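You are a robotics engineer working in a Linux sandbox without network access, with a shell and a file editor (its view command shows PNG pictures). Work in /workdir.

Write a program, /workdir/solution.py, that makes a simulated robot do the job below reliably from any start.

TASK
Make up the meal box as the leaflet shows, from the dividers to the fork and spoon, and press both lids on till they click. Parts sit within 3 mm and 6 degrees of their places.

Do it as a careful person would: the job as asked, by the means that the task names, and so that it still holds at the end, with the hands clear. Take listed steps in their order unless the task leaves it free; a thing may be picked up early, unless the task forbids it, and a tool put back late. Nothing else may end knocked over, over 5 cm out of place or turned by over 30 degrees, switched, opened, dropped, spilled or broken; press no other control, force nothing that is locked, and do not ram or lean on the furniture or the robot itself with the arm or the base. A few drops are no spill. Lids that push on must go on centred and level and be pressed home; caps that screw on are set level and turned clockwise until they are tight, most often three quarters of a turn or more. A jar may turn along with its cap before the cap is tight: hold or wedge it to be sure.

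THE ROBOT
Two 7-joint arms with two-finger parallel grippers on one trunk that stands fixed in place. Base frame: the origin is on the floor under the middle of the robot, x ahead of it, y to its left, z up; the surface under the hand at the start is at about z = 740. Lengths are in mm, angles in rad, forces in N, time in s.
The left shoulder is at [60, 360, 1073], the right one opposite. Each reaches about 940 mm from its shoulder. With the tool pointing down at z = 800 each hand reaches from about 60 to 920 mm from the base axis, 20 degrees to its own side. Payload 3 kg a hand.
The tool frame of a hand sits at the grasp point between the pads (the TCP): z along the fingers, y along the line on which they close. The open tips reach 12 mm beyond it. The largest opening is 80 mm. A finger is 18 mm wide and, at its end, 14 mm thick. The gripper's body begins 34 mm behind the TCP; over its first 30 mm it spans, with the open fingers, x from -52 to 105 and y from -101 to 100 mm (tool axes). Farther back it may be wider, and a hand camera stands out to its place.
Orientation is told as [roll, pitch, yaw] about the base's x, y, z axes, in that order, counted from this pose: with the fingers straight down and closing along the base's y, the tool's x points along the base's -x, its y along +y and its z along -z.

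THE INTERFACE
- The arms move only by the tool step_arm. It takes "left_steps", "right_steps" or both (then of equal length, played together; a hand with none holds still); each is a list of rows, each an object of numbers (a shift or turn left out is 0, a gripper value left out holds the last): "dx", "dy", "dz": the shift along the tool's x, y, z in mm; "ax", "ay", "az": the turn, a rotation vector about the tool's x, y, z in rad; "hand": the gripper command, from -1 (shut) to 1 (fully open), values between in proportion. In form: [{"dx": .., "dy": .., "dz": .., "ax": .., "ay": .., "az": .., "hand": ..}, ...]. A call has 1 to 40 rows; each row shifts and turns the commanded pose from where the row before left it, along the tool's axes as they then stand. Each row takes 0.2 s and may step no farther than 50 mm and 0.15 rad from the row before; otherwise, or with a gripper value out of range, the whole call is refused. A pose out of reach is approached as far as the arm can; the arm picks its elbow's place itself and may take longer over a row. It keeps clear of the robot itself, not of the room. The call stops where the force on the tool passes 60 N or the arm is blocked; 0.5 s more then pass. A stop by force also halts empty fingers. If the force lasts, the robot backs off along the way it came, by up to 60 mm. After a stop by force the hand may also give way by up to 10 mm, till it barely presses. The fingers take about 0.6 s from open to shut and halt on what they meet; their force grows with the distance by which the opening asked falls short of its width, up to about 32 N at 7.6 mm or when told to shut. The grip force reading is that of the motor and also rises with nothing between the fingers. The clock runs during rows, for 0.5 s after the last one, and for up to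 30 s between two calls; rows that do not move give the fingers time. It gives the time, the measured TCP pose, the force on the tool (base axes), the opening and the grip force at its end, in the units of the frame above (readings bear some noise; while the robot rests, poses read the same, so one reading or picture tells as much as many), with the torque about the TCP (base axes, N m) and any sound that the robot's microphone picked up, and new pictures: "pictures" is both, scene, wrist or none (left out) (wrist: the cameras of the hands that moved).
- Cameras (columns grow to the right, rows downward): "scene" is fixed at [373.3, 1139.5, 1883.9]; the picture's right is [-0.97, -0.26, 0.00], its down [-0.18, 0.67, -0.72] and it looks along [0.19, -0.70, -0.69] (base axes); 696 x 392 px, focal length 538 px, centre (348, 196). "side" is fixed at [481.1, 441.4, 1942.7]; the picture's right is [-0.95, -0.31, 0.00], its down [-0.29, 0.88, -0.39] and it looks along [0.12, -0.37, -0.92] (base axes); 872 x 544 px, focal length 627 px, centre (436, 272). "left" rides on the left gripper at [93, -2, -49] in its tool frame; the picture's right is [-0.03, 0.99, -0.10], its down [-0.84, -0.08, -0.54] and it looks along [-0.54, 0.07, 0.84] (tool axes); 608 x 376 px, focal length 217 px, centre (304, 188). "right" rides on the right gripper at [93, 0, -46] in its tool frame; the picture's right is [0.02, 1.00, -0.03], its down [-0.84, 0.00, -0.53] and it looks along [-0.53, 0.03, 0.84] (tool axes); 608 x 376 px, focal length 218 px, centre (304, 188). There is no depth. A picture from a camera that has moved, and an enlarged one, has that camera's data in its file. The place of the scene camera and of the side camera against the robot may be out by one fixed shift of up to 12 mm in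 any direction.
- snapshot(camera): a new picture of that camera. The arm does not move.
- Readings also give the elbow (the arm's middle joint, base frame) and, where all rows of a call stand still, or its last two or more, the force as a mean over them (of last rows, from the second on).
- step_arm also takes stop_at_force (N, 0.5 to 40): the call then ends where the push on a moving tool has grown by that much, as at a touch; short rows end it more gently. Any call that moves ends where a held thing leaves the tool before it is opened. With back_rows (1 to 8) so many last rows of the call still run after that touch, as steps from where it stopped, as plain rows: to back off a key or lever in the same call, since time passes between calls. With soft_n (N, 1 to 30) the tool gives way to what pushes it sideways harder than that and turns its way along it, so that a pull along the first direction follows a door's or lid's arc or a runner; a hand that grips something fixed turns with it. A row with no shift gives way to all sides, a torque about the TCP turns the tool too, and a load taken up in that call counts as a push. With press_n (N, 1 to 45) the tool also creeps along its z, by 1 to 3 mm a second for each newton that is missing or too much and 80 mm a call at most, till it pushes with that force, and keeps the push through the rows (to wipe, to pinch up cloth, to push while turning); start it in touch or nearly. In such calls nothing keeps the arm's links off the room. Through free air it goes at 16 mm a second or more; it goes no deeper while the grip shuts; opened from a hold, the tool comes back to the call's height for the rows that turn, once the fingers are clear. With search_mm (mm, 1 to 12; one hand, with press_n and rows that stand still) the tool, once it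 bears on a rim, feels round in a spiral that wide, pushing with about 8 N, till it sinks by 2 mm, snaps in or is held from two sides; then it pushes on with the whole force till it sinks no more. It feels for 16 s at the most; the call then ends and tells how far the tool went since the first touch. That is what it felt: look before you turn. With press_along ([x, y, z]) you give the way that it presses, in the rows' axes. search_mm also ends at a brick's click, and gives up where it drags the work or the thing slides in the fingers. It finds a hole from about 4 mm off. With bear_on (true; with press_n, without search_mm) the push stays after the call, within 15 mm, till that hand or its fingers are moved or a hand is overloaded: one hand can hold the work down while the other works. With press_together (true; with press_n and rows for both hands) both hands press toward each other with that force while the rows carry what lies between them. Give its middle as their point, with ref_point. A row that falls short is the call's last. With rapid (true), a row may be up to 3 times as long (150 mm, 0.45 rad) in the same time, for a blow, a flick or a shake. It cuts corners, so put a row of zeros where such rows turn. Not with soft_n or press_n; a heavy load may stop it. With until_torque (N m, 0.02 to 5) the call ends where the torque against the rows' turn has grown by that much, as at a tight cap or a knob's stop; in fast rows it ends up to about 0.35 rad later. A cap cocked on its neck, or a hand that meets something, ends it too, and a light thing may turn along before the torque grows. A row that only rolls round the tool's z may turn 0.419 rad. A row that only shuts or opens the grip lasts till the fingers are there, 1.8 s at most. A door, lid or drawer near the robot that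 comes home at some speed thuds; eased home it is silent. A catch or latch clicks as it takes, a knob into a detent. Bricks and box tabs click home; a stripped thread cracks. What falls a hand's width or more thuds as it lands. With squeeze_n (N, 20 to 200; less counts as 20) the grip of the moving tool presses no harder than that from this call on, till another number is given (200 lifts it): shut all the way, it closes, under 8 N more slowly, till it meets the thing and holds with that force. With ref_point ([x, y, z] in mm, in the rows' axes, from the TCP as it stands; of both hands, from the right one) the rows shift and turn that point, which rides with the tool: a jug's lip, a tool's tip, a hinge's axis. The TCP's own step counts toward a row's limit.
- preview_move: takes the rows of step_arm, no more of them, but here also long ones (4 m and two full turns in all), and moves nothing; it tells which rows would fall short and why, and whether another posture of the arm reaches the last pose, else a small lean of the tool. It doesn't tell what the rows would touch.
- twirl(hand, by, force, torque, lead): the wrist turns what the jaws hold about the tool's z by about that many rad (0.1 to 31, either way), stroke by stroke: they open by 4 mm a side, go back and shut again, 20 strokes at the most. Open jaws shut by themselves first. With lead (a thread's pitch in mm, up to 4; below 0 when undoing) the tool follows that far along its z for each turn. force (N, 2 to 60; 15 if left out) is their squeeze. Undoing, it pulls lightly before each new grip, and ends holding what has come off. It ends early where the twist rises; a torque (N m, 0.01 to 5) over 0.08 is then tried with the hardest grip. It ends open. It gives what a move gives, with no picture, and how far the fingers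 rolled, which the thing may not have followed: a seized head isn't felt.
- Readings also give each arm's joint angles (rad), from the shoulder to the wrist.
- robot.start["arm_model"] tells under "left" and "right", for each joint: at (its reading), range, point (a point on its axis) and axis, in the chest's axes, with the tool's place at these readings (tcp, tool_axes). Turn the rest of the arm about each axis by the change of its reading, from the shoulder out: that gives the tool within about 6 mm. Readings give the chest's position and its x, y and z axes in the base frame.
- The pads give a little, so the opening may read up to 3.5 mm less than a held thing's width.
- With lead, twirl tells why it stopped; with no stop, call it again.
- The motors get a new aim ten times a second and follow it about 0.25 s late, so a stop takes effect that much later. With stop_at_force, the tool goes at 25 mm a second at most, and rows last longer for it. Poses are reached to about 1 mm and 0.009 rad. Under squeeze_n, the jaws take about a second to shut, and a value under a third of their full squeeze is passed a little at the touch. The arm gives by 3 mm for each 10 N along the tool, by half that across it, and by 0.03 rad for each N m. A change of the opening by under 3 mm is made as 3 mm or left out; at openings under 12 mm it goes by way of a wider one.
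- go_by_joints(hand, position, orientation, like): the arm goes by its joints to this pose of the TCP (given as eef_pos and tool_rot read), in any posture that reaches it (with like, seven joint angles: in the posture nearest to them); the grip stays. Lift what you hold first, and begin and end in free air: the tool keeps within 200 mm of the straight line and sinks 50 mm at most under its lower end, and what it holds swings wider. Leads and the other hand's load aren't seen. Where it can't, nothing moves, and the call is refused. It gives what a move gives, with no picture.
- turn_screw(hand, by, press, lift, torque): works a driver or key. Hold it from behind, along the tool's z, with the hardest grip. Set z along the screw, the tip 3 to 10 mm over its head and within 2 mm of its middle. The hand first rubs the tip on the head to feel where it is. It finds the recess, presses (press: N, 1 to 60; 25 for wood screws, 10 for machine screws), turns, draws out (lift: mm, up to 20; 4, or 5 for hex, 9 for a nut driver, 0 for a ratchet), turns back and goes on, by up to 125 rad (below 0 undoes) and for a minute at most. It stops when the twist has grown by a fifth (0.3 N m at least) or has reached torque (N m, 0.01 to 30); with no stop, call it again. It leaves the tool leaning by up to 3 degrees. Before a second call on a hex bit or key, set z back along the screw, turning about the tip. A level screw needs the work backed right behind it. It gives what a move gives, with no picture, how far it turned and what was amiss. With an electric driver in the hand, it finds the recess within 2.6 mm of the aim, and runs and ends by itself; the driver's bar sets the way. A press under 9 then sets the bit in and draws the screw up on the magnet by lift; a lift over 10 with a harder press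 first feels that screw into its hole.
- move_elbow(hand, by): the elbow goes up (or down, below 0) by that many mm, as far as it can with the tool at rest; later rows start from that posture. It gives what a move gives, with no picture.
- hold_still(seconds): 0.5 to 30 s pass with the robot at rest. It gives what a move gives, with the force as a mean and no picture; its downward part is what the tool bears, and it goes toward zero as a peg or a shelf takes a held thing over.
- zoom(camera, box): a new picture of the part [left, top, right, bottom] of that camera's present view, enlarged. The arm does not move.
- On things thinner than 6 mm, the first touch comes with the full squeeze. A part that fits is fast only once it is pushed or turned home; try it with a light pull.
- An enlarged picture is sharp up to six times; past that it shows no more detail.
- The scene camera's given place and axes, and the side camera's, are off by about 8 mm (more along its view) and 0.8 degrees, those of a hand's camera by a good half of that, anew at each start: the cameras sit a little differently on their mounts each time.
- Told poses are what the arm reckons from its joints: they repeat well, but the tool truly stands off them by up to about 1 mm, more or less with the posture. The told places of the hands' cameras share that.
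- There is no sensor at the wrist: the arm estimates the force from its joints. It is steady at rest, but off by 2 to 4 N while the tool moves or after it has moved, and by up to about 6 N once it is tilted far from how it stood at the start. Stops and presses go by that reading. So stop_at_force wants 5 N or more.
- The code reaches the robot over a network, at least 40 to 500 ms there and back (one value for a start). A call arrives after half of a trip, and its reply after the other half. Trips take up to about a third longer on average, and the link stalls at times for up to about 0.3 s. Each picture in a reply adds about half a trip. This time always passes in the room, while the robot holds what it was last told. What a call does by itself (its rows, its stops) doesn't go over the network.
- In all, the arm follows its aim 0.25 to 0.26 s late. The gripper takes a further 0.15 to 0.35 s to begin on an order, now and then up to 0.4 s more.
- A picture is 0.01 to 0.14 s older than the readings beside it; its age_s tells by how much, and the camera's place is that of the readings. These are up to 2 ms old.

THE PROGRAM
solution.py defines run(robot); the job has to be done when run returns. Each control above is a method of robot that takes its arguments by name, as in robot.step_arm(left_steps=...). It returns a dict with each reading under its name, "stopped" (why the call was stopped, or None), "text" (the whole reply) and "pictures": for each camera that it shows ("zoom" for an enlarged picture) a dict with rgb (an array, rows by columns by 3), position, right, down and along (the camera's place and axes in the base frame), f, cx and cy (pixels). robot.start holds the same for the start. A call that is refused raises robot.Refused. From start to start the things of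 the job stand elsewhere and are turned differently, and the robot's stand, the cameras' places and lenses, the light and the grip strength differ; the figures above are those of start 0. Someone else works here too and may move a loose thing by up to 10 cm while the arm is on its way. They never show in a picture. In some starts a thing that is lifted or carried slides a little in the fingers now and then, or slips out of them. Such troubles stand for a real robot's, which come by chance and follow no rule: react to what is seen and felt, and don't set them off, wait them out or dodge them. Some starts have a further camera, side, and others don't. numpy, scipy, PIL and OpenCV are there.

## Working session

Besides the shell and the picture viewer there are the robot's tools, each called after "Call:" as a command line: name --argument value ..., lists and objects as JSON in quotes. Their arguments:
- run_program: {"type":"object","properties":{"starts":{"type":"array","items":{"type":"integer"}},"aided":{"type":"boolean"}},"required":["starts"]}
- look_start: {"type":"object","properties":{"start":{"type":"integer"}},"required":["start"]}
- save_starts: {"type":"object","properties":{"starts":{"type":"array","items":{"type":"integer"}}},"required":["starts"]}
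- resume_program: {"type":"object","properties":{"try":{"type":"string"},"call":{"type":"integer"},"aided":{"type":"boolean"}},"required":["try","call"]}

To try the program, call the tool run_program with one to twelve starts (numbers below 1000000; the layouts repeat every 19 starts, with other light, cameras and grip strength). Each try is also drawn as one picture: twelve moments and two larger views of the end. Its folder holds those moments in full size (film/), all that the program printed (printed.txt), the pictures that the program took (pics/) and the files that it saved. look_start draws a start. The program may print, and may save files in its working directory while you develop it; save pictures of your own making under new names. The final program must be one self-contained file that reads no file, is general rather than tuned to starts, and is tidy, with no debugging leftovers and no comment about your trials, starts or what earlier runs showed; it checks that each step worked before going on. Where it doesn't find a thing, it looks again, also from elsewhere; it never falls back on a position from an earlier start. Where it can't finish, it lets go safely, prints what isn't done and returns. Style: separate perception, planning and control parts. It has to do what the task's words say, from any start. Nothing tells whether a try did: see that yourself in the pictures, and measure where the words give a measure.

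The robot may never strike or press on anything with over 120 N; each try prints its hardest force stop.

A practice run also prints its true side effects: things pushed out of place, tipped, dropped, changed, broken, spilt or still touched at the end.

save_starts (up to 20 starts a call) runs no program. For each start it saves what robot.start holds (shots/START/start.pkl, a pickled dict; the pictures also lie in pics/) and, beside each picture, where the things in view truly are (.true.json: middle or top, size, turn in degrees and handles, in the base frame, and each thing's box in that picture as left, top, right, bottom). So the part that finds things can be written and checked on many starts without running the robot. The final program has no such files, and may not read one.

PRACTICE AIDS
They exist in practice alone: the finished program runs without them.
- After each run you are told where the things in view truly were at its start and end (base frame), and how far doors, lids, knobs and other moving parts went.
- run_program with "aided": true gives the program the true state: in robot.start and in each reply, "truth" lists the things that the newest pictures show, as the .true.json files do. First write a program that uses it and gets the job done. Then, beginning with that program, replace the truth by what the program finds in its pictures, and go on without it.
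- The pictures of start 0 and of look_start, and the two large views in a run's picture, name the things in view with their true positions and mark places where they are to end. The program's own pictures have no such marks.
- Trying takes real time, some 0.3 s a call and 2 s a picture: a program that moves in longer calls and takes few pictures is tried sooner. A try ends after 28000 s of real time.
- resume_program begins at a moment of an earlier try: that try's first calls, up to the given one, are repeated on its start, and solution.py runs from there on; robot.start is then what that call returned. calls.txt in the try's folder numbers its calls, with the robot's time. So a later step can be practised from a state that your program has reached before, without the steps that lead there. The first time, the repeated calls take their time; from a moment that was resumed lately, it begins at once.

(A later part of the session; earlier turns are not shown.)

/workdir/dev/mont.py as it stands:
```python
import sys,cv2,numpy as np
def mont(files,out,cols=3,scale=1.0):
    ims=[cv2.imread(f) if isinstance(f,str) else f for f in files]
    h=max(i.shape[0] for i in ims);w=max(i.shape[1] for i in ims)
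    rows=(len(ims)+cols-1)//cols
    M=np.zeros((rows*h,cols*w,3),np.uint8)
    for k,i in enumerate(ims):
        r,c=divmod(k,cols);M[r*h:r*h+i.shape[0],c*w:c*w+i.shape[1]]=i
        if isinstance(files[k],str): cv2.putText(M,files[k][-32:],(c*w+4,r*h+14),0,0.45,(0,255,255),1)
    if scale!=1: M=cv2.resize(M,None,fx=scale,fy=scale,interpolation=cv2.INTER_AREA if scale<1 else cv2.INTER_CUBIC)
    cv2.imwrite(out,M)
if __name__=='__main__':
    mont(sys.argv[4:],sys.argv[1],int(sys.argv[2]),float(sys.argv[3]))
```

```bash
cd /workdir && cat src/30_planning.py
```

```text
# ======================================================================================
# Planning: reach, clearance, grips, routes and viewpoints
# ======================================================================================

@dataclass(eq=False)
class Reach:
    """What an arm can reach, from where its shoulder is; side is 1 for the left arm and -1 for the right."""
    shoulder: np.ndarray
    side: int

    def slack(self, poses):
        """The reserve of stretch (mm) or of wrist roll (a like measure) at these tool poses; below 0: none."""
        local = np.einsum("...ji,...j->...i", poses[..., :3, :3], self.shoulder - poses[..., :3, 3]) + (0, 0, 207)
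        x, y, z = np.moveaxis(local, -1, 0)
        stretch = 714 - np.hypot(np.hypot(x, y) - 88, z)
        return np.minimum(stretch, 100 * (2.7 - np.abs(wrap(np.arctan2(y, x) + self.side * np.pi / 4))))

    def split(self, pose):
        """A tool pose as place, yaw (unwrapped within the wrist's range) and lean in the yawed frame."""
        lean = swing(-Z, pose[:3, 2])
        middle = bearing(pose[:3, 3] - self.shoulder) - self.side * np.pi / 4
        yaw = middle + wrap(bearing((turn(-lean) @ pose @ TOOL_DOWN)[:3, 0]) - middle)
        return np.r_[pose[:3, 3], yaw, apply(turn(-Z * yaw), lean)]

    def line(self, start, goal, stride=45.0):
        """Tool poses in even steps from start (left out) to goal."""
        a, b = self.split(start), self.split(goal)
        count = int(np.ceil(max(norm((b - a)[:3]) / stride, norm((b - a)[3:]) / 0.13, 1)))
        return [tool_pose(*(a + (b - a) * t)[:6]) for t in np.arange(1, count + 1) / count]


def tool_pose(x, y, z, yaw=0.0, roll=0.0, pitch=0.0):
    return shift(x, y, z) @ turn(Z * yaw) @ turn((roll, pitch, 0)) @ TOOL_DOWN


@functools.lru_cache(maxsize=64)
def hand_skin(gap):
    return np.vstack([thing.skin for thing in hand_things(None, gap)])


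def clearance(world, points, apart_from=(), limit=10.0):
    """How near the points (base frame) come to the table and to the things on it, up to a limit."""
    least = min(limit, (points[:, 2] - world.ground(points)).min())
    low = points[points[:, 2] < world.table + 100]
    for thing in world.things:
        if not thing.holder and thing not in apart_from:
            local = apply(inv(thing.frame()), points if thing.kind is LEAFLET else low)
            least = min(least, thing.scale * thing.kind.body.distance(local, limit))
    return least


# ---- Grips ---------------------------------------------------------------------------

@dataclass(eq=False)
class Grip:
    tool: np.ndarray            # the tool's pose in the thing's frame as the fingers close
    settled: np.ndarray         # the same once the thing has come to lie flat against the pads
    width: float
    cost: float


def pinches(scale, spots, yaws, pitches, rolls=(0.0,)):
    """Grips from above at spots (x, y, height of the fingertips, width, cost), for all these turns of the tool."""
    found = []
    for (x, y, tips, width, cost), yaw, pitch, roll in itertools.product(spots, yaws, pitches, rolls):
        height = scale * tips + TIP * np.cos(pitch) + 7 * abs(np.sin(pitch)) + 9 * abs(np.sin(roll))
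        base = shift(scale * x, scale * y, height) @ turn(Z * yaw)
        found.append(Grip(base @ turn(X * roll) @ turn(Y * pitch) @ TOOL_DOWN, base @ turn(Y * pitch) @ TOOL_DOWN,
                          scale * width, cost + 8 * abs(pitch) + 20 * abs(roll)))
    return found


def both_ways(*values):
    return [0.0] + [sign * value for value in values for sign in (1, -1)]


@functools.lru_cache(maxsize=None)
def grips(kind, scale):
    """All the ways to hold a kind, cheapest first."""
    along, across, round_about = (0, np.pi), (np.pi / 2, -np.pi / 2), np.arange(24) * np.pi / 12
    if kind in (LONG, SHORT):
        spots = [(x, 0, tips, 2.8, abs(x) / 20 + extra) for tips, extra in ((12, 0), (15.5, 3))
                 for x in (both_ways(10, 50, 68) if kind is LONG else both_ways(14, 28))]
        found = pinches(scale, spots, along, both_ways(0.15, 0.3, 0.45, 0.6), both_ways(0.1, 0.2, 0.3, 0.4, 0.5))
    elif kind in (RICE, STEW):
        spots = [(0, y, 30.5, 2 * TUB_X, abs(y) / 3) for y in both_ways(10, 20)]
        found = pinches(scale, spots, across, both_ways(0.12, 0.25))
    elif kind is POT:
        found = pinches(scale, [(0, 0, 16, 2 * POT_R, 0), (0, 0, 22, 2 * POT_R, 2)], round_about, both_ways(0.12, 0.25))
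    elif kind is CAP:
        found = pinches(scale, [(0, 0, 3, 2 * CAP_R, 0), (0, 0, 5.5, 2 * CAP_R, 3)], round_about, both_ways(0.12, 0.25))
    elif kind in (FORK, SPOON):
        spots = [(x, 0, middle - 5.5 + less, width, cost + 1.5 * less) for less in (0, 2)
                 for x, middle, width, cost in ((6, 9.8, 7.5, 0), (-4, 9.7, 8.4, 1), (-16, 8.5, 9.6, 3), (-32, 6.4, 11.5, 7))]
        found = pinches(scale, spots, along, both_ways(0.15, 0.3, 0.45), both_ways(0.15))
    elif kind is LID:
        spots = [(x, 0, 39, 2 * HANDLE_Y, abs(x) / 2.5) for x in both_ways(8, 16)]
        found = pinches(scale, spots, along, both_ways(*np.arange(1, 9) / 10), both_ways(0.08, 0.16))
    else:
        sides = [(x, side * (BOX_Y - WALL / 2), 8, WALL, abs(x) / 20) for side in (1, -1) for x in both_ways(55)]
        ends = [(side * (BOX_X - WALL / 2), y, 8, WALL, abs(y) / 20) for side in (1, -1) for y in (8, 45, -45)]
        found = pinches(scale, sides, along, both_ways(0.2, 0.4)) + pinches(scale, ends, across, both_ways(0.2, 0.4))
    return sorted(found, key=lambda grip: grip.cost)


def release_gap(width):
    return max(12.0, width + 4.5)


def backed_off(pose, distance):
    return pose @ shift(z=-distance)


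def likenesses(kind):
    """The turns after which a kind looks the same."""
    count = kind.folds or 24
    return [turn(Z * 2 * np.pi * k / count) for k in range(count)]


def strain(slack):
    """A cost that grows as an arm's reserve runs out."""
    return np.where(slack < 0, np.inf, 0.15 * np.maximum(20 - slack, 0))


def crowding(room):
    return 0.7 * max(6 - room, 0) + 3 * max(1.5 - room, 0)


def work_slack(reach, poses):
    """The arm's least reserve at work poses and on the way up from them."""
    return np.minimum.reduce([reach.slack(p) for p in (poses, raised(poses, 50), backed_off(poses, 35))])


@dataclass(eq=False)
class Pick:
    hand: str
    grip: Grip
    pose: np.ndarray
    opening: float
    cost: float


def picks(world, reaches, thing, spread=8.0):
    """The best ways to take hold of a thing where it lies, for each hand."""
    found = []
    choice = grips(thing.kind, thing.scale)
    poses = thing.pose @ np.array([grip.tool for grip in choice])
    for hand, reach in reaches.items():
        costs = np.array([grip.cost for grip in choice]) + strain(work_slack(reach, poses))
        best = 60.0
        for index in np.argsort(costs, kind="stable")[:600]:
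            if costs[index] > best + spread:
                break
            grip, pose = choice[index], poses[index]
            options = []
            for play, extra in ((12, 0), (6, 2)):
                opening = round(min(80, grip.width + play))
                room = min(clearance(world, apply(backed_off(pose, back), hand_skin(opening)), [thing]) for back in (0, 15))
                options.append((costs[index] + extra + crowding(room), room, opening))
                if room > 2:
                    break
            cost, room, opening = min(options)
            if room > -1.5:
                found.append(Pick(hand, grip, pose, opening, cost))
                best = min(best, cost)
    return found


def placing(world, reach, thing, hold, width, goal, likes=None):
    """The cheapest way to set a thing, with the tool at hold in its frame, down at goal: cost and the thing's pose."""
    options = [(np.inf, goal)]
    for like in likes or likenesses(thing.kind):
        pose = goal @ like @ hold
        cost = float(strain(work_slack(reach, pose)))
        if cost < min(cost for cost, _ in options) + 1:
            cost += crowding(clearance(world, apply(pose, hand_skin(round(release_gap(width)))), [thing]))
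            options.append((cost + 0.2 * abs(reach.split(pose)[3]), goal @ like))
    return min(options, key=lambda option: option[0])


def plan_transfer(world, reaches, thing, goal):
    """The best pick from which the same hand can set the thing down at goal, or None."""
    best, best_cost, known = None, 80.0, {}
    for pick in sorted(picks(world, reaches, thing), key=lambda pick: pick.cost):
        if pick.cost > best_cost:
            break
        hold = pick.grip.settled
        key = pick.hand, tuple(hold[2].round(2) if not thing.kind.folds else hold.round(2).ravel())
        if key not in known:
            known[key] = placing(world, reaches[pick.hand], thing, hold, pick.grip.width, goal)[0]
        cost = pick.cost + known[key] + 0.2 * abs(reaches[pick.hand].split(pick.pose)[3])
        if cost < best_cost:
            best, best_cost = pick, cost
    return best


def plan_station(world, reaches, seats, turning=True):
    """Where the box should stand so that each part (a key of seats) can be brought to its seat in it."""
    box = world.box
    free = world.top & (1 - world.boards)
    for thing in world.things:
        if thing is not box and not world.in_box(thing):
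            corners = np.c_[world.cells(apply(thing.frame(), thing.kind.body.corners))[::-1]]
            cv2.fillConvexPoly(free, cv2.convexHull(corners.astype(np.int32)), 0)
    space = world.GRAIN * cv2.distanceTransform(free, cv2.DIST_L2, 5)
    rim = world.scale * np.vstack([border(BOX_X, BOX_Y, 0, 9), oblong(BOX_X, BOX_Y, 6, 0)])
    moves = grid(np.arange(-260, 61, 10), np.arange(-160, 161, 10), [0])
    stations, costs = [box.pose[None]], [[0.0]]
    for angle in np.arange(-18, 18) * np.pi / 18 if turning else [0.0]:
        pose = box.pose @ turn(Z * angle)
        room = space[world.cells(apply(pose, rim) + moves[:, None])].min(1)
        fits = room > 8
        stations.append(np.array([shift(*move) @ pose for move in moves[fits]]).reshape(-1, 4, 4))
        costs.append(2 + 0.3 * abs(angle) + 0.004 * norm(moves[fits], axis=1) + 0.25 * np.maximum(30 - room[fits], 0))
    stations, costs = np.concatenate(stations), np.concatenate(costs)

    def effort(thing, seat):
        least = np.full(len(stations), 100.0)
        options = sorted(picks(world, reaches, thing), key=lambda pick: pick.cost)
        likes = likenesses(thing.kind)
        if not thing.kind.folds:
            upright = [grip for grip in grips(thing.kind, thing.scale)[:24] if abs(grip.tool[0, 0]) > 0.99]
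            firsts = {pick.hand: pick for pick in reversed(options)}
            options, likes = [replace(pick, grip=grip) for pick in firsts.values() for grip in upright], [np.eye(4)]
        for pick, like in itertools.product(options[:40], likes):
            slack = work_slack(reaches[pick.hand], stations @ (seat @ like @ pick.grip.settled))
            least = np.minimum(least, pick.cost + strain(slack - 4))
        return least

    costs[1:] += effort(box, np.eye(4))[1:]
    for thing, seat in seats.items():
        costs += effort(thing, seat)
    return stations[costs.argmin()]


# ---- Routes and viewpoints -----------------------------------------------------------

def plan_route(world, reach, start, goal, gap, load=None):
    """Tool poses from start to goal that keep hand and load clear of the things, as low and direct as may be."""
    skin = hand_skin(round(gap))[::3]
    if load:
        skin = np.vstack([skin, load.skin])
    wanted = min([10.0] + [clearance(world, apply(pose, skin)) - 0.5 for pose in (start, goal)])
    reserve = min(0.0, reach.slack(start), reach.slack(goal)) - 1
    a, b = reach.split(start), reach.split(goal)
    inward = (a + b) / 2
    inward[:2] += 0.2 * (reach.shoulder - inward[:3])[:2]
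    best, best_room = None, -np.inf
    for rise in (0, 20, 50, 100):
        for vias in ([], [np.r_[a[:3], b[3:]]], [np.r_[b[:3], a[3:]]], [np.r_[inward[:3], a[3:]], np.r_[inward[:3], b[3:]]]):
            stops = [start] + [at_height(tool_pose(*v[:6]), max(a[2], b[2]) + rise) for v in [a] + vias + [b]] + [goal]
            for legs in ([start, goal], stops) if not rise and not vias else [stops]:
                poses = [p for here, there in zip(legs, legs[1:]) for p in reach.line(here, there, 15)]
                room = min(0.0, reach.slack(np.array(poses)).min() - reserve) * 10
                room += min(clearance(world, apply(pose, skin)) for pose in poses)
                if room >= wanted:
                    return legs[1:]
                if room > best_room:
                    best, best_room = legs[1:], room
    return best


def sight_share(world, eye, thing):
    """The share of a lying thing's upper half that nothing hides from the eye."""
    points = thing.skin[thing.skin[:, 2] >= thing.middle[2]][::7]
    hidden = np.zeros(len(points), bool)
    for other in world.things:
        if other is not thing and not other.holder:
            to_other = inv(other.frame())
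            hidden |= (other.kind.opaque or other.kind.body).hides(apply(to_other, eye), apply(to_other, points), -1.0)
    return 1 - hidden.mean()


def plan_viewpoints(world, reach, mount, thing, yaw):
    """Two tool poses, near this yaw, from which the hand's camera sees a thing from two sides."""
    height = max(165.0, 1.8 * thing.radius)
    options = []
    for change, ahead, aside, lean in itertools.product(both_ways(0.7, 1.4), (0.3, 0.7), both_ways(0.3, 0.6, 0.9), (0, 0.3)):
        heading = turn(Z * (yaw + change))
        eye = thing.middle + height * apply(heading, (-ahead, aside, 1))
        outward = (eye - reach.shoulder) * (1, 1, 0)
        pose = turn(lean * np.cross(outward, Z) / norm(outward)) @ heading @ TOOL_DOWN
        pose = shift(*(eye - (pose @ mount.pose)[:3, 3])) @ pose
        x, y, z = apply(inv(pose @ mount.pose), thing.middle)
        if reach.slack(pose) > 0 and abs(x) < z and -0.6 * z < y < 0.15 * z:
            if clearance(world, apply(pose, hand_skin(80)[::3]), limit=25) > 20:
                cost = abs(change) + ahead + 0.3 * abs(aside) + 2 * lean + 5 * (1 - sight_share(world, eye, thing))
                sight = apply(inv(thing.pose), eye)
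                options.append((cost, pose, np.arctan2(sight[1], sight[2]), eye))

    def merit(pair):
        (cost_a, _, side_a, eye_a), (cost_b, _, side_b, eye_b) = pair
        spread = norm(eye_a - eye_b) / height
        if thing.kind in (LONG, SHORT, FORK, SPOON, LID):
            spread = abs(wrap(side_a - side_b))
        return 6 * min(spread, 1.0) - cost_a - cost_b

    return [option[1] for option in max(itertools.combinations(options, 2), key=merit, default=())]


def plan_watch(world, reach, mount, worker, tool, target):
    """A pose from which the idle hand's camera sees, from the side, what the working hand holds; or None."""
    arm_line = np.linspace(tool[:3, 3] - 207 * tool[:3, 2], worker.shoulder, 12)[:, :2]
    busy = apply(tool, hand_skin(80)[::25])
    best, best_cost = None, np.inf
    for heading, distance in itertools.product(np.arange(24) * np.pi / 12, (340, 400)):
        sight = apply(turn(Z * heading), X)
        pose = aimed_pose(mount, target, distance, heading, 0.6)
        own = apply(pose, hand_skin(80)[::25])
        own_line = np.linspace(pose[:3, 3] - 207 * pose[:3, 2], reach.shoulder, 12)[:, :2]
        apart = min(cdist(own[:, :2], busy[:, :2]).min() - 60, cdist(np.vstack([own[:, :2], own_line]), arm_line).min() - 190)
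        cost = distance / 300 + 3 * abs(abs(sight @ tool[:3, 0]) - 0.65)
        if cost < best_cost and apart > 0 and reach.slack(pose) > 5 and norm(own_line[0] - own_line[-1]) > 280:
            if clearance(world, own, limit=30) > 25:
                best, best_cost = pose, cost
    return best


def aimed_pose(mount, target, distance, heading, steepness):
    """The tool pose that has the camera look at a target from this distance and direction."""
    sight = apply(turn(Z * heading) @ turn(Y * steepness), X)
    pose = tool_pose(0, 0, 0, heading, pitch=steepness - 1.1)
    return shift(*(target - distance * sight - (pose @ mount.pose)[:3, 3])) @ pose


def plan_round(world, reach, mount, target, sights, lowest):
    """Tool poses that look at a target from several distances and headings, each as steeply as the arm can."""
    poses = []
    for distance, heading in sights:
        for share, steepness in itertools.product((1, 0.7, 0.4, 0.1), (1.25, 1.1, 0.95, 0.8)):
            pose = aimed_pose(mount, target, distance, bearing(target - reach.shoulder) + share * heading, steepness)
            if (reach.slack(pose) > 0 and pose[2, 3] > world.table + lowest
                    and clearance(world, apply(pose, hand_skin(80)), limit=30) > 25):
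                poses.append(pose)
                break
    return poses


def plan_calibration(world, reach, mount):
    return plan_round(world, reach, mount, world.box.middle, ((250, -reach.side), (320, 0), (250, reach.side)), 120)


def plan_overlook(world, reach, mount, point):
    target = np.r_[point[:2], world.table + 20]
    return plan_round(world, reach, mount, target, ((260, -1.8 * reach.side), (260, 0), (260, 1.4 * reach.side)), 120)


def with_finger_room(world, thing, width, goal):
    """The goal of a held thing, shifted sideways just enough for the fingers to fit in beside it."""
    skin = apply(inv(thing.pose), hand_skin(round(release_gap(width))))
    options = [goal @ shift(y=y) for y in both_ways(*np.arange(0.5, 7, 0.5))]
    return max(options, key=lambda pose: min(0.5, clearance(world, apply(pose, skin))))


def plan_poke(world, reach, thing, point, now):
    """The tool pose, turned as little as may be from now, that sets the shut fingertips on a point; or None."""
    best, best_cost = None, np.inf
    for change, pitch in itertools.product(np.arange(-12, 12) * np.pi / 12, both_ways(0.15, 0.3, 0.45)):
        pose = backed_off(tool_pose(*point, reach.split(now)[3] + change, pitch=pitch), TIP)
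        cost = strain(work_slack(reach, pose)) + 10 * abs(pitch) + 0.3 * abs(change)
        if cost < best_cost:
            cost += crowding(clearance(world, apply(raised(pose, -5), hand_skin(0)), [thing]))
            if cost < best_cost:
                best, best_cost = pose, cost
    return best
```

```bash
cd /workdir && cat src/40_control.py src/50_job.py
```

```text
# ======================================================================================
# Control: moving the arms, gripping, feeling and taking pictures
# ======================================================================================

class Mishap(Exception):
    """A step went wrong in a way that another attempt may mend."""


class Arm:
    def __init__(self, name, start):
        self.name = name
        chest = np.array(start["chest position"]) + start["arm_model"][name]["point"][0] @ np.array(start["chest axes"])
        self.reach = Reach(chest, 1 if name == "left" else -1)
        self.read(start)
        self.aim = self.tool
        self.mount = Mount(inv(self.tool) @ camera_pose(start["pictures"][name]))
        self.load = self.held_gap = None

    def read(self, reply):
        turned = turn(Rotation.from_euler("xyz", reply[f"{self.name}_tool_rot"]).as_rotvec())
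        self.tool = shift(*reply[f"{self.name}_eef_pos"]) @ turned @ TOOL_DOWN
        self.gap = reply[f"{self.name}_finger_gap"]
        self.force = np.array(reply[f"{self.name}_wrist_force"])

    @property
    def lag(self):
        """How far the tool is from its aim; a turn counts by what it does 100 mm out."""
        error = difference(self.aim, self.tool)
        return max(norm(error[:3]), 100 * norm(error[3:]))

    @property
    def rest(self):
        return tool_pose(*(self.reach.shoulder + (400, 90 * self.reach.side, -90)))


def camera_pose(picture):
    axes = np.stack([picture["right"], picture["down"], picture["along"]], axis=1)
    return shift(*picture["position"]) @ turn(Rotation.from_matrix(axes).as_rotvec())


class Driver:
    """Turns tool poses into calls of the robot and keeps track of both arms."""
    ROWS = 40

    def __init__(self, robot):
        self.robot = robot
        self.arms = {name: Arm(name, robot.start) for name in ("left", "right")}
        self.clicks = 0

    def other(self, arm):
        return next(other for other in self.arms.values() if other is not arm)

    def play(self, paths, gap=None, still=0, **options):
        """Moves each arm through its poses, together. Returns why the robot stopped early, or None."""
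        count = max(map(len, paths.values())) + still
        grip = {} if gap is None else {"hand": float(np.clip(gap / 40 - 1, -1, 1))}
        rows = {}
        for arm, path in paths.items():
            poses = [arm.aim] + list(path)
            poses += poses[-1:] * (count - len(path))
            rows[f"{arm.name}_steps"] = [dict(zip(("dx", "dy", "dz", "ax", "ay", "az"), difference(a, b).tolist()), **grip)
                                         for a, b in zip(poses, poses[1:])]
            arm.aim = poses[-1]
        for first in range(0, count, self.ROWS):
            reply = self.robot.step_arm(**{key: value[first:first + self.ROWS] for key, value in rows.items()}, **options)
            self.clicks += "click" in reply["text"].lower()
            if reply["stopped"]:
                break
        for arm in self.arms.values():
            arm.read(reply)
            if arm in paths and reply["stopped"]:
                arm.aim = arm.tool
        return reply["stopped"]

    def move(self, routes, stride=45.0, gap=None, still=0):
        """Moves arms through free air along their routes."""
        paths = {}
        for arm, route in routes.items():
            stops = [arm.aim] + list(route)
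            paths[arm] = [pose for a, b in zip(stops, stops[1:]) if not np.allclose(a, b)
                          for pose in arm.reach.line(a, b, stride)] or route
        stopped = self.play(paths, gap, still)
        if not stopped and any(arm.lag > 5 for arm in routes):
            stopped = self.play({arm: [] for arm in routes}, still=3)
        short = [arm for arm in routes if stopped or arm.lag > 5]
        for arm in short:
            arm.aim = arm.tool
        for arm in routes:
            self.check_load(arm)
        if short:
            raise Mishap(f"the {short[0].name} arm did not get through ({stopped or 'it fell short'})")

    def settle(self, arm, pose, stride=15.0):
        """Goes straight to a pose and, once at rest, takes out any error that remains."""
        self.move({arm: [pose]}, stride, still=3)
        if arm.lag > 1.1:
            self.play({arm: [pose @ nudge(0.7 * difference(arm.tool, pose))]}, still=2)
            arm.aim = pose

    def feel(self, arm, way, force=8.0, stride=2.5):
        """Shifts the tool by way (base axes) unless it meets something first; returns how much of the way is left."""
        start, length = arm.aim, norm(way)
        count = max(1, int(np.ceil(length / stride)))
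        stopped = self.play({arm: [shift(*(way * (k + 1) / count)) @ start for k in range(count)]}, stop_at_force=force)
        gone = (arm.tool - start)[:3, 3] @ way / length
        if stopped:
            arm.aim = shift(*(way * gone / length)) @ start
        self.check_load(arm)
        return length - gone

    def press(self, arm, force, seconds=2.0):
        """Bears straight down with this force."""
        start = arm.aim
        self.play({arm: []}, still=int(seconds * 5), press_n=force, press_along=(-arm.aim[2, :3]).tolist())
        arm.aim = at_height(start, arm.tool[2, 3])

    def set_gap(self, arm, gap, force=200):
        """Opens the fingers to a gap, or with gap 0 shuts them with at most this force."""
        self.play({arm: []}, gap, still=4, squeeze_n=force)

    def check_load(self, arm):
        if arm.load and arm.gap < arm.held_gap - min(4.0, 0.6 * arm.held_gap):
            raise Mishap(f"the {arm.load.kind.name} slipped out of the fingers")

    def view(self, arm, picture):
        tools = {name: other.tool for name, other in self.arms.items()}
        return View(picture["rgb"], picture["f"], np.array([picture["cx"], picture["cy"]]) - 0.5, arm.name, arm.mount,
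                    {**tools, arm.name: camera_pose(picture) @ inv(arm.mount.told)},
                    {name: other.gap for name, other in self.arms.items()})

    def look(self, arm, points=None, margin=15.0):
        """A picture from the arm's camera: all of it, or enlarged to these points and a margin round them."""
        whole = self.robot.start["pictures"][arm.name]
        size = np.array(whole["rgb"].shape[1::-1])
        local = np.zeros((0, 3)) if points is None else apply(inv(arm.tool @ arm.mount.pose), points)
        local = local[local[:, 2] > 10]
        if len(local):
            pixels = (whole["cx"], whole["cy"]) + whole["f"] * local[:, :2] / local[:, 2:]
            spare = whole["f"] * margin / local[:, 2:]
            low, high = np.clip((pixels - spare).min(0), 0, size), np.clip((pixels + spare).max(0), 0, size)
            half = size / 2 * max(((high - low) / size).max(), 1 / 6)
            if half[0] < 0.45 * size[0]:
                middle = np.clip((low + high) / 2, half, size - half)
                box = np.clip(np.r_[middle - half, middle + half], 0, np.tile(size, 2)).tolist()
                return self.view(arm, self.robot.zoom(camera=arm.name, box=box)["pictures"]["zoom"])
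        return self.view(arm, self.robot.snapshot(camera=arm.name)["pictures"][arm.name])


# ======================================================================================
# The job
# ======================================================================================

@dataclass(frozen=True)
class Step:
    """A step of the leaflet: a part and its seat in the box (nominal size; the ring is on the side of +y)."""
    kind: Kind
    place: tuple
    yaw: float = 0.0
    entry: float = 28.0         # how far above its seat the part may first touch anything
    squeeze: float = 200.0


STEPS = (Step(LONG, (0, -17, FLOOR)),
         Step(SHORT, (-29.5, 35.75, FLOOR), np.pi / 2),
         Step(SHORT, (29.5, 35.75, FLOOR), np.pi / 2),
         Step(RICE, (-63, 36, FLOOR), squeeze=20),
         Step(STEW, (63, 36, FLOOR), squeeze=20),
         Step(POT, (0, RING_Y, FLOOR), entry=8, squeeze=20),
         Step(CAP, (0, RING_Y, 27.0), entry=12, squeeze=20),
         Step(FORK, (0, -35, FLOOR), entry=22),
         Step(SPOON, (0, -68, FLOOR)),
         Step(LID, (0, 0, 22.0), entry=10))

# Where the left hand looks the table over from (x, y, height over the table, yaw, pitch); the right mirrors it.
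OUTLOOKS = ((570, 520, 290, -0.35, 0.25), (590, 170, 290, 0.0, 0.25), (760, 190, 290, 0.0, -0.2),
            (770, 450, 280, -1.2, 0.0), (790, 380, 280, -2.7, 0.0))
ROUGH_TABLE_Z = 740.0
ATTEMPTS = 5


class Unfinished(Exception):
    """The job cannot go on."""


class Job:
    def __init__(self, robot):
        self.driver = Driver(robot)
        self.arms = self.driver.arms
        self.reaches = {name: arm.reach for name, arm in self.arms.items()}
        self.world = World()
        self.steps = {}
        self.done = []

    # ---- Getting about -----------------------------------------------------------------

    def travel(self, arm, goal, gap=None, still=0):
        route = plan_route(self.world, arm.reach, arm.aim, goal, max(arm.gap, gap or 0), arm.load)
        self.driver.move({arm: route}, 25 if arm.load else 45, gap, still)

    def rest(self, arm):
        if not np.allclose(arm.aim, arm.rest):
            self.travel(arm, arm.rest)

    def turn_of(self, hand):
        """The arm that is to work next, with the other one out of its way."""
        self.rest(self.driver.other(self.arms[hand]))
        return self.arms[hand]

    # ---- Looking -----------------------------------------------------------------------

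    def look_out(self, outlook, offset=(0, 0, 0)):
        x, y, height, yaw, pitch = outlook
        poses = {arm: shift(*offset) @ tool_pose(x, 30 + y * arm.reach.side, ROUGH_TABLE_Z + height, yaw * arm.reach.side,
                                                 pitch=pitch) for arm in self.arms.values()}
        self.driver.move({arm: [at_height(arm.aim, pose[2, 3]), pose] for arm, pose in poses.items()}, gap=80, still=2)
        return [self.driver.look(arm) for arm in poses]

    def look_round(self, offset=(0, 0, 0)):
        return [view for outlook in OUTLOOKS for view in self.look_out(outlook, offset)]

    def look_at_fingers(self):
        views = []
        for gap in (80, 20):
            self.driver.play({arm: [] for arm in self.arms.values()}, gap, still=6)
            pads = grid([0], (-gap / 2, gap / 2), [3])
            views += [self.driver.look(arm, apply(arm.tool, pads), 20) for arm in self.arms.values()]
        return views

    def look_closely(self, thing, arm, yaw):
        poses = plan_viewpoints(self.world, arm.reach, arm.mount, thing, yaw)
        views = []
        for pose in sorted(poses, key=lambda pose: norm(difference(arm.aim, pose)[:3])):
            self.travel(arm, pose, gap=80, still=2)
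            views.append(self.driver.look(arm, thing.skin))
        return views

    def survey(self):
        """Calibrates the cameras and finds the box, the parts and the lie of the table."""
        world, mounts = self.world, [arm.mount for arm in self.arms.values()]
        views = self.look_out(OUTLOOKS[0])
        close_views = self.look_at_fingers()
        fit({}, close_views, [], (8, 8, 5, 5, 3, 2, 1), mounts)
        views += [view for outlook in OUTLOOKS[1:] for view in self.look_out(outlook)]
        feet = (ROUGH_TABLE_Z - 20, ROUGH_TABLE_Z + 20)
        if not world.find_box(views, feet):
            views += self.look_round((-40, 0, 40))
            if not world.find_box(views, feet):
                raise Unfinished("the box is nowhere to be seen")
        world.calibrate(views + close_views, mounts)
        world.find_leaflet(views)
        world.map_ground(views)
        for hand in self.arms:
            arm = self.turn_of(hand)
            for pose in plan_calibration(world, arm.reach, arm.mount):
                self.travel(arm, pose, still=2)
                close_views.append(self.driver.look(arm, world.box.skin))
        world.calibrate(views + close_views, mounts)
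        for step in STEPS:
            thing = world.identify(step.kind, views)
            if not thing:
                views = self.look_round((-40, 0, -30))
                thing = world.identify(step.kind, views)
            if not thing:
                raise Unfinished(f"the {step.kind.name} is nowhere to be seen")
            world.things.append(thing)
            self.steps[thing] = step
        world.map_ground(views)

    def search(self, thing):
        """Finds a thing that is not where it was: first near that place, then all over the table."""
        world, (x, y, _) = self.world, thing.middle
        arm = self.turn_of(min(self.arms, key=lambda hand: norm(self.reaches[hand].shoulder - thing.middle)))
        views = []
        for pose in plan_overlook(world, arm.reach, arm.mount, thing.middle):
            self.travel(arm, pose, gap=80, still=2)
            views.append(self.driver.look(arm))
        if not world.refind(thing, views, ((x - 150, x + 150), (y - 150, y + 150))):
            self.rest(arm)
            if not world.refind(thing, self.look_round(), world.WINDOW):
                raise Mishap(f"the {thing.kind.name} is nowhere to be seen")

    def measure(self, thing, arm, yaw):
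        """Takes a thing's exact pose from close by, searching for it first if need be."""
        for _ in range(2):
            if self.world.measure(thing, self.look_closely(thing, self.turn_of(arm.name), yaw)):
                return
            self.search(thing)
        raise Mishap(f"the {thing.kind.name} cannot be made out")

    def check_unmoved(self, arm):
        """Makes sure that the things round the hand lie where they were seen."""
        moved = self.world.missing(self.driver.look(arm), arm.tool[:3, 3])
        for thing in moved:
            self.search(thing)
        return not moved

    # ---- Taking and putting ------------------------------------------------------------

    def seat(self, thing):
        step = self.steps[thing]
        return shift(*np.multiply(step.place, self.world.scale)) @ turn(Z * step.yaw)

    def choose_pick(self, thing, goal):
        pick = plan_transfer(self.world, self.reaches, thing, goal)
        if not pick:
            raise Mishap(f"there is no way to take the {thing.kind.name}")
        return pick

    def take(self, thing, goal, squeeze=200.0):
        """Grips a thing so that it can be set down at goal; returns the arm that holds it."""
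        pick = self.choose_pick(thing, goal)
        self.measure(thing, self.arms[pick.hand], self.reaches[pick.hand].split(pick.pose)[3])
        pick = self.choose_pick(thing, goal)
        arm = self.turn_of(pick.hand)
        self.travel(arm, backed_off(pick.pose, 45), pick.opening)
        self.driver.settle(arm, backed_off(pick.pose, 30))
        if not self.check_unmoved(arm):
            raise Mishap("something has been moved")
        if self.driver.feel(arm, 30 * pick.pose[:3, 2]) > 3:
            raise Mishap(f"the fingers met something on the way to the {thing.kind.name}")
        self.driver.set_gap(arm, 0, squeeze)
        if not max(1.0, pick.grip.width - 6) < arm.gap < pick.grip.width + 3 + 30 * tilt(inv(pick.grip.tool) @ pick.grip.settled):
            self.driver.set_gap(arm, pick.opening)
            raise Mishap(f"the fingers did not close on the {thing.kind.name}")
        thing.holder = arm.name
        thing.pose = shift(*difference(arm.tool, pick.pose)[:3] * (1, 0, 1)) @ inv(pick.grip.settled)
        arm.load, arm.held_gap = thing, min(arm.gap, pick.grip.width)
        return arm

    def let_go(self, arm):
        thing, arm.load = arm.load, None
        thing.pose, thing.holder = arm.tool @ thing.pose, None
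        self.driver.set_gap(arm, release_gap(arm.gap))
        self.driver.move({arm: [backed_off(arm.aim, 35)]}, 12)

    def sight_load(self, arm, base):
        """Measures how the load lies in the fingers and where its base stands, with the idle hand's help."""
        thing, watcher = arm.load, self.driver.other(arm)
        skin = apply(arm.tool, thing.skin)
        views = [self.driver.look(arm), self.driver.look(arm, skin[norm(thing.skin, axis=1) < 70])]
        if np.allclose(watcher.aim, watcher.rest):
            pose = plan_watch(self.world, watcher.reach, watcher.mount, arm.reach, arm.tool, skin.mean(0))
            if pose is not None:
                self.travel(watcher, pose, gap=80, still=2)
        views += [self.driver.look(watcher, np.vstack([skin, base.skin])), self.driver.look(watcher, skin)]
        return self.world.measure_load(thing, base, views)

    def put(self, arm):
        """Sets the load down in its seat."""
        world, thing = self.world, arm.load
        step = self.steps[thing]
        base = next(t for t in self.steps if t.kind is POT) if thing.kind is CAP else world.box
        goal = world.box.pose @ self.seat(thing)
        if base is not world.box:
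            goal = shift(*(apply(base.frame(), Z * POT_Z) - goal[:3, 3]) * (1, 1, 0)) @ goal
        _, goal = placing(world, arm.reach, thing, inv(thing.pose), arm.held_gap, goal)
        if thing.kind in (FORK, SPOON):
            goal = with_finger_room(world, thing, arm.held_gap, goal)
        highest = max(t.skin[:, 2].max() for t in world.things if t is world.box or world.in_box(t))
        hover, entry = highest + 10 - goal[2, 3], step.entry * world.scale + 2
        self.driver.move({arm: [raised(arm.aim, 25)]}, 8)
        self.travel(arm, raised(goal, hover) @ inv(thing.pose), still=2)
        for _ in range(4):
            before, held = base.pose, thing.pose
            if not self.sight_load(arm, base):
                raise Mishap(f"the {thing.kind.name} or its place cannot be made out")
            goal = base.pose @ inv(before) @ goal
            self.driver.move({arm: [raised(goal, hover) @ inv(thing.pose)]}, 15, still=2)
            if norm(difference(held, thing.pose) * (1, 1, 1, 50, 50, 50)) > 8:
                continue
            if hover - entry < 2 or self.driver.feel(arm, -Z * (hover - entry), stride=5) < 3:
                self.driver.settle(arm, raised(goal, entry - 1) @ inv(thing.pose))
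                if self.lower(arm, goal):
                    self.let_go(arm)
                    return
            self.driver.move({arm: [raised(goal, hover) @ inv(thing.pose)]}, 8, still=2)
        raise Mishap(f"the {thing.kind.name} does not go into its seat")

    def lower(self, arm, goal):
        """Lowers the load till it bears; returns whether it is then down in its seat."""
        def height():
            return (arm.tool @ arm.load.pose)[2, 3] - goal[2, 3]

        self.driver.feel(arm, -Z * (height() + (8 if arm.load.kind in (CAP, LID) else 1)), stride=1.5)
        return height() < (8 if arm.load.kind in (CAP, LID) else 3)

    def press_home(self, thing, arm):
        """Presses a lid down in its middle with the shut fingers."""
        top = apply(thing.frame(), Z * thing.kind.body.high[2])
        pose = plan_poke(self.world, arm.reach, thing, top, arm.aim)
        if pose is None:
            raise Mishap(f"there is no way to press the {thing.kind.name}")
        self.driver.set_gap(arm, 0)
        self.travel(arm, raised(pose, 20))
        self.driver.settle(arm, raised(pose, 10))
        self.driver.feel(arm, -Z * 20, stride=1.5)
        self.driver.press(arm, 45 if thing.kind in (CAP, LID) else 25)
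        self.driver.move({arm: [raised(pose, 30)]}, 12)

    def misfit(self, thing):
        """How far a part is off its seat: shifts and turns in the box's axes."""
        seat, pose = self.seat(thing), inv(self.world.box.pose) @ thing.pose
        if not thing.kind.folds:
            turned = swing(Z, pose[:3, 2])
        else:
            turned = min((rotvec(pose @ inv(seat @ like)) for like in likenesses(thing.kind)), key=norm)
        middle = apply(inv(thing.pose), thing.middle)
        return np.r_[apply(pose, middle) - apply(seat, middle), turned]

    # ---- The steps ---------------------------------------------------------------------

    def station_box(self):
        """Brings the box to where the arms can fill it, unless it stands there."""
        world, box = self.world, self.world.box
        goal = plan_station(world, self.reaches, {thing: self.seat(thing) for thing in self.steps})
        if np.allclose(goal, box.pose):
            return
        arm = self.take(box, goal)
        self.driver.move({arm: [raised(arm.aim, 30)]}, 8)
        self.travel(arm, raised(goal, 30) @ inv(box.pose))
        self.driver.feel(arm, -Z * 30.5)
        self.let_go(arm)
        box.pose = at_height(levelled(box.pose), world.table)
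        self.measure(box, arm, bearing(box.middle - arm.reach.shoulder))

    def fit_part(self, thing):
        step = self.steps[thing]
        arm = self.take(thing, self.world.box.pose @ self.seat(thing), step.squeeze)
        self.put(arm)
        if thing.kind in (CAP, LID, LONG):
            self.measure(thing, arm, arm.reach.split(arm.aim)[3])
            print('MISFIT', thing.kind.name, self.misfit(thing) * [1, 1, 1, 57, 57, 57])
            self.press_home(thing, arm)
        self.measure(thing, arm, arm.reach.split(arm.aim)[3])
        print('MISFIT', thing.kind.name, self.misfit(thing) * [1, 1, 1, 57, 57, 57])

    def recover(self):
        """Brings both hands into free air after a mishap."""
        for arm in self.arms.values():
            if arm.load:
                self.let_go(arm)
            if arm.aim[2, 3] < self.world.table + 90:
                self.driver.move({arm: [backed_off(arm.aim, 60)]}, 12)

    def attempt(self, action, *args):
        for _ in range(ATTEMPTS):
            try:
                return action(*args)
            except Mishap as mishap:
                print(f"Trying again: {mishap}.")
                self.recover()
        raise Unfinished("the attempts are used up")

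    def run(self):
        self.survey()
        self.attempt(self.station_box)
        for thing in self.steps:
            self.attempt(self.fit_part, thing)
            self.done.append(thing)
        for arm in self.arms.values():
            self.rest(arm)


def run(robot):
    Job(robot).run()
```

```bash
cd /workdir && cat dev/trace.py dev/lib.py dev/show.py dev/ed.py dev/build.py; ls runs/009_start0 runs/009_start0/film
```

```text
# ---- dev only ----
import re, pickle, sys, time, traceback
np.set_printoptions(precision=1, suppress=True, linewidth=200)
EV = []; VIEWS = []; JOB = []
class Spy:
    def __init__(s, r): s._r = r; s.n = 0; s.start = r.start; s.Refused = r.Refused; s.last = r.start; s.truth = None
    def __getattr__(s, name):
        def call(**k):
            s.n += 1
            r = getattr(s._r, name)(**k)
            if 'truth' in r and r['truth']: s.truth = r['truth']
            if 't' in r and 'left_eef_pos' in r: s.last = r
            if name == 'step_arm':
                h = 'left' if 'left_steps' in k else 'right'
                opt = {a: b for a, b in k.items() if not a.endswith('_steps') and a != 'press_along'}
                extra = {a: b for a, b in r.items() if a not in s.start and a != 'truth' and 'mean' not in a and 'joints allow' not in a}
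                if opt or r['stopped'] or extra:
                    print(f"   #{s.n} {h[0]}", *[f"{a[:5]}{b:.0f}" for a, b in opt.items()], f"z{r[h+'_eef_pos'][2]} F{np.array(r[h+'_wrist_force']).round().astype(int)} g{r[h+'_finger_gap']}", 'touch' if 'as much as was asked' in str(r['stopped']) else (r['stopped'] or ''), extra or '')
            return r
        return call
def state(w): return [(t.kind.name, t.pose.copy(), t.scale, t.holder) for t in w.things]
def short(a):
    if isinstance(a, Thing): return f"{a.kind.name}{a.middle if not a.holder else '(held)'}"
    if isinstance(a, Arm): return a.name
    if isinstance(a, Pick): return f"pick {a.hand} {a.grip.tool[:3,3]} z{a.grip.tool[:3,2].round(2).tolist()} open {a.opening} cost {a.cost:.1f}"
    if isinstance(a, (bool, np.bool_, str)): return str(a)
    if isinstance(a, float): return f"{a:.2f}"
    if isinstance(a, list) and a and isinstance(a[0], Thing): return str([short(t) for t in a])
    return ''
QS = []
_fit = fit
def fit(leeways, views, *a, **k):
    r = _fit(leeways, views, *a, **k)
    QS.append(' '.join(t.kind.name[:5] + ':' + ','.join(f"{100*h/max(n,1):.0f}/{n:.0f}" for h, n in v) for t, v in r.items()))
    return r
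_view = Driver.view
def view(self, arm, pic):
    v = _view(self, arm, pic); v.n = self.robot.n; v.truth = self.robot.truth; VIEWS.append(v); return v
Driver.view = view
def spy_world(name):
    f = getattr(World, name)
    def g(w, *a, **k):
        before = state(w); QS.clear(); t0 = time.process_time()
        enc = [('thing', w.things.index(x)) if isinstance(x, Thing) else ('view', x.n) if isinstance(x, View) else ('views', [v.n for v in x]) if isinstance(x, list) and x and isinstance(x[0], View) else ('kind', x.name) if isinstance(x, Kind) else ('raw', x if isinstance(x, (tuple, np.ndarray, float, int)) else None) for x in a]
        r = f(w, *a, **k)
        EV.append(dict(name=name, args=enc, before=before, after=state(w), mounts={h: m.mount.error.copy() for h, m in JOB[0].arms.items()}))
        ch = ' '.join(f"d{difference(before[i][1], w.things[i].pose) * [1,1,1,57,57,57]}" for kk, i in enc if kk == 'thing')
        print(f"  E{len(EV)-1} {name}", *filter(None, map(short, a)), '->', short(r), ch, '|', ' '.join(QS) if name == 'missing' else (QS[-1] if QS and name.startswith('measure') else ''))
        return r
    setattr(World, name, g)
for _n in [n for n in vars(World) if n.startswith(('find', 'measure', 'calib', 'refind', 'missing', 'identify'))]: spy_world(_n)
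def spy_job(name):
    f = getattr(Job, name)
    def g(j, *a, **k):
        if name not in ('choose_pick', 'lower'): print(f"#{j.driver.robot.n} {name}", *filter(None, map(short, a)))
        r = f(j, *a, **k)
        if name in ('choose_pick', 'press_home'): print('  ', name, short(r))
        if name == 'lower': print('   lowered to', round((a[0].tool @ a[0].load.pose)[2, 3] - a[1][2, 3], 1), r)
        return r
    setattr(Job, name, g)
for _n in ('search', 'choose_pick', 'take', 'put', 'lower', 'press_home', 'recover', 'push', 'hand_over', 'set_aside'):
    if hasattr(Job, _n): spy_job(_n)
_init = Job.__init__
def init(j, robot): _init(j, robot); JOB.append(j)
Job.__init__ = init
_run = run
def run(robot):
    spy = Spy(robot)
    try: _run(spy)
    except Exception: print(traceback.format_exc()[-1500:])
    j = JOB[0]
    print('END t', spy.last['t'], 'calls', spy.n, 'views', len(VIEWS), 'cpu', round(time.process_time()))
    pickle.dump(dict(ev=EV, views={v.n: (v.focal, v.centre, v.hand, v.tools, v.gaps, v.truth) for v in VIEWS}, told={h: a.mount.told for h, a in j.arms.items()}, top=j.world.top, boards=j.world.boards, final=state(j.world)), open('trace.pkl', 'wb'))
    LOGF.close(); _print('\n'.join(KEY))
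_print = print; LOGF = open('trace.txt', 'w'); KEY = []
def print(*a):
    s = ' '.join(map(str, a)); s = s[:4] + re.sub(r'(?<=[ \[]) +', '', s[4:]); _print(s, file=LOGF, flush=True)
    if s.startswith(('Trying', 'Not done', 'END', 'Traceback')): KEY.append(s[-200:])
"""loads src/*.py into this namespace, plus helpers for the old datasets"""
import glob,sys,pickle,time,json,os
os.environ['OMP_NUM_THREADS']='1'
for _f in sorted(glob.glob('/workdir/src/*.py')): exec(compile(open(_f).read(),_f,'exec'))
sys.path.insert(0,'/workdir/dev')
from mont import mont
np.set_printoptions(precision=2,suppress=True,linewidth=170)
cv2.setNumThreads(1)
NAMES={'meal box':BOX,'long divider':LONG,'short divider':SHORT,'short divider2':SHORT,'rice tub':RICE,'stew tub':STEW,'sauce pot':POT,'sauce pot lid':CAP,'takeaway fork':FORK,'takeaway spoon':SPOON,'meal box lid':LID,'meal box leaflet':LEAFLET}
DIRS=sorted(glob.glob('/workdir/runs/00[56]_*'),key=lambda s:int(s.split('start')[1]))
def campose(c):
    T=shift(*c['position']); U,_,V=np.linalg.svd(np.stack([c['right'],c['down'],c['along']],1)); T[:3,:3]=U@V; return T
def tpose(t): return shift(*t['centre'])@turn(Z*np.radians(t['yaw']))@shift(z=-t['size'][2]/2)
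def old(d,cal=True):
    L=pickle.load(open(d+'/log.pkl','rb')); mounts={}; x=pickle.load(open('/workdir/dev/ba1.pkl','rb')); key='../runs/'+d.split('/')[-1]
    for h in('left','right'):
        Ms=[inv(l['tcp'])@campose(l['pic']) for l in L if l['hand']==h]
        mounts[h]=Mount(Ms[0]@nudge(np.median([difference(Ms[0],M) for M in Ms],0)))
        if cal: mounts[h].error=x[key,h].copy()
    vs=[]
    for l in L:
        c=l['pic']; tools={k:v[0] for k,v in l['tcps'].items()}; tools[l['hand']]=campose(c)@inv(mounts[l['hand']].told)
        v=View(c['rgb'],c['f'],np.array([c['cx'],c['cy']])-.5,l['hand'],mounts[l['hand']],tools,{k:v[1] for k,v in l['tcps'].items()}); v.tag=l['tag']; v.truth=l['truth']; vs.append(v)
    return vs,mounts,truths(vs[:8]),x[key,'s'][0]
def truths(vs):
    th={}
    for v in vs:
        for t in v.truth:
            k=t['name']
            if k=='short divider' and k in th and norm(np.subtract(th[k]['centre'],t['centre']))>10: k+='2'
            th[k]=t
    return th
def draw(v,things,others=(),k=1,g=.7):
    im=(255*(v.rgb[...,::-1]/255.)**g).astype(np.uint8); im=cv2.resize(im,None,fx=k,fy=k,interpolation=cv2.INTER_CUBIC)
    for t in things:
        m=match(v,t,others,.7)
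        for a,h in zip(v.pixels(m.points),m.hits): cv2.circle(im,tuple(np.round(((a+.5)*k-.5)*16).astype(int)),14,(0,255,255) if h else (255,0,255),-1,cv2.LINE_AA,4)
    return im[::-1,::-1].copy()
KINDS={k.name:k for k in NAMES.values()}
def mkworld(things,bare,boards):
    w=World(); w.things=[Thing(KINDS[t[0]],*t[1:]) for t in things]; w.box=w.things[0]; w.table=w.box.pose[2,3]; w.scale=w.box.scale; w.top=bare; w.boards=boards; return w
def oldworlds():
    r={**pickle.load(open('/workdir/dev/id0.pkl','rb')),**pickle.load(open('/workdir/dev/id1.pkl','rb'))}
    return {int(d.split('start')[1]):mkworld(r[d][0],*r[d][2:]) for d in DIRS if d in r}
def topview(w,extra=(),label=''):
    im=np.zeros(w.top.shape+(3,),np.uint8); im[w.top>0]=170; im[w.boards>0]=(60,110,150)
    for t,c in [(t,(0,0,255)) for t in w.things if not t.holder]+[(t,(255,0,0)) for t in extra]:
        for p in t.kind.body.pieces: cv2.polylines(im,[cv2.convexHull(np.c_[w.cells(apply(t.frame(),p))[::-1]].astype(np.int32))],True,c)
    im=im[::-1,::-1].copy(); cv2.putText(im,str(label),(5,20),0,.7,(0,255,255),2); return im
class Trace:
    def __init__(s,d):
        if not d.startswith('/'): d='/workdir/runs/'+d
        s.d=d; s.__dict__.update(pickle.load(open(d+'/trace.pkl','rb'))); s.mounts={h:Mount(m) for h,m in s.told.items()}
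        for h,m in s.ev[-1]['mounts'].items(): s.mounts[h].error=m
    def view(s,n):
        f,c,h,tools,gaps,truth=s.views[n]; v=View(cv2.imread(glob.glob(f'{s.d}/pics/{n:03d}_*.png')[0])[...,::-1].copy(),f,c,h,s.mounts[h],tools,gaps); v.n=n; v.truth=truth; return v
    def event(s,i,when='before'):
        e=s.ev[i]; w=mkworld(e[when],s.top,s.boards) if e[when] else World()
        dec={'thing':lambda k:w.things[k],'view':s.view,'views':lambda l:[s.view(n) for n in l],'kind':KINDS.get,'raw':lambda x:x}
        return w,[dec[k](x) for k,x in e['args']]
    def pics(s,i,when='after'):
        w,a=s.event(i,when); vs=[v for x in a for v in (x if isinstance(x,list) else [x]) if isinstance(v,View)]
        ts=[t for t in a if isinstance(t,Thing)] or w.things
        return [draw(v,ts,w.things) for v in vs]
from lib import *
ims=[]
for a in sys.argv[2:]:
    d,*es=a.split(':'); t=Trace(d.replace('_','_start'))
    for e in es: ims+=t.pics(int(e))
mont(ims,'/workdir/view/a.png',4 if len(ims)>6 else 2 if len(ims)<5 else 3,float(sys.argv[1]))
"""tiny patch helper: ed(file)(old,new)"""
import glob
class ed:
    def __init__(s,n): s.p=(glob.glob(f'/workdir/src/*{n}*.py') or glob.glob(f'/workdir/dev/{n}.py'))[0]
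    def __call__(s,a,b):
        t=open(s.p).read(); assert t.count(a)==1,(t.count(a),a); open(s.p,'w').write(t.replace(a,b)); return s
    def between(s,a,b,new):
        t=open(s.p).read(); assert t.count(a)==1,(t.count(a),a); i=t.index(a); j=t.index(b,i+1) if b else len(t); open(s.p,'w').write(t[:i]+new+t[j:]); return s
import glob,sys
s=''.join(open(f).read() for f in sorted(glob.glob('/workdir/src/*.py')))
for extra in sys.argv[1:]: s+='\n\n'+open(extra).read()
open('/workdir/solution.py','w').write(s); compile(s,'solution.py','exec'); print(len(s.splitlines()),'lines')
runs/009_start0:
calls.txt
film
film.png
pics
printed.txt
solution.py
trace.pkl
trace.txt

runs/009_start0/film:
00_0s.png
01_17s.png
02_54s.png
03_90s.png
04_118s.png
05_142s.png
06_180s.png
07_212s.png
08_267s.png
09_312s.png
10_388s.png
11_446s.png
```

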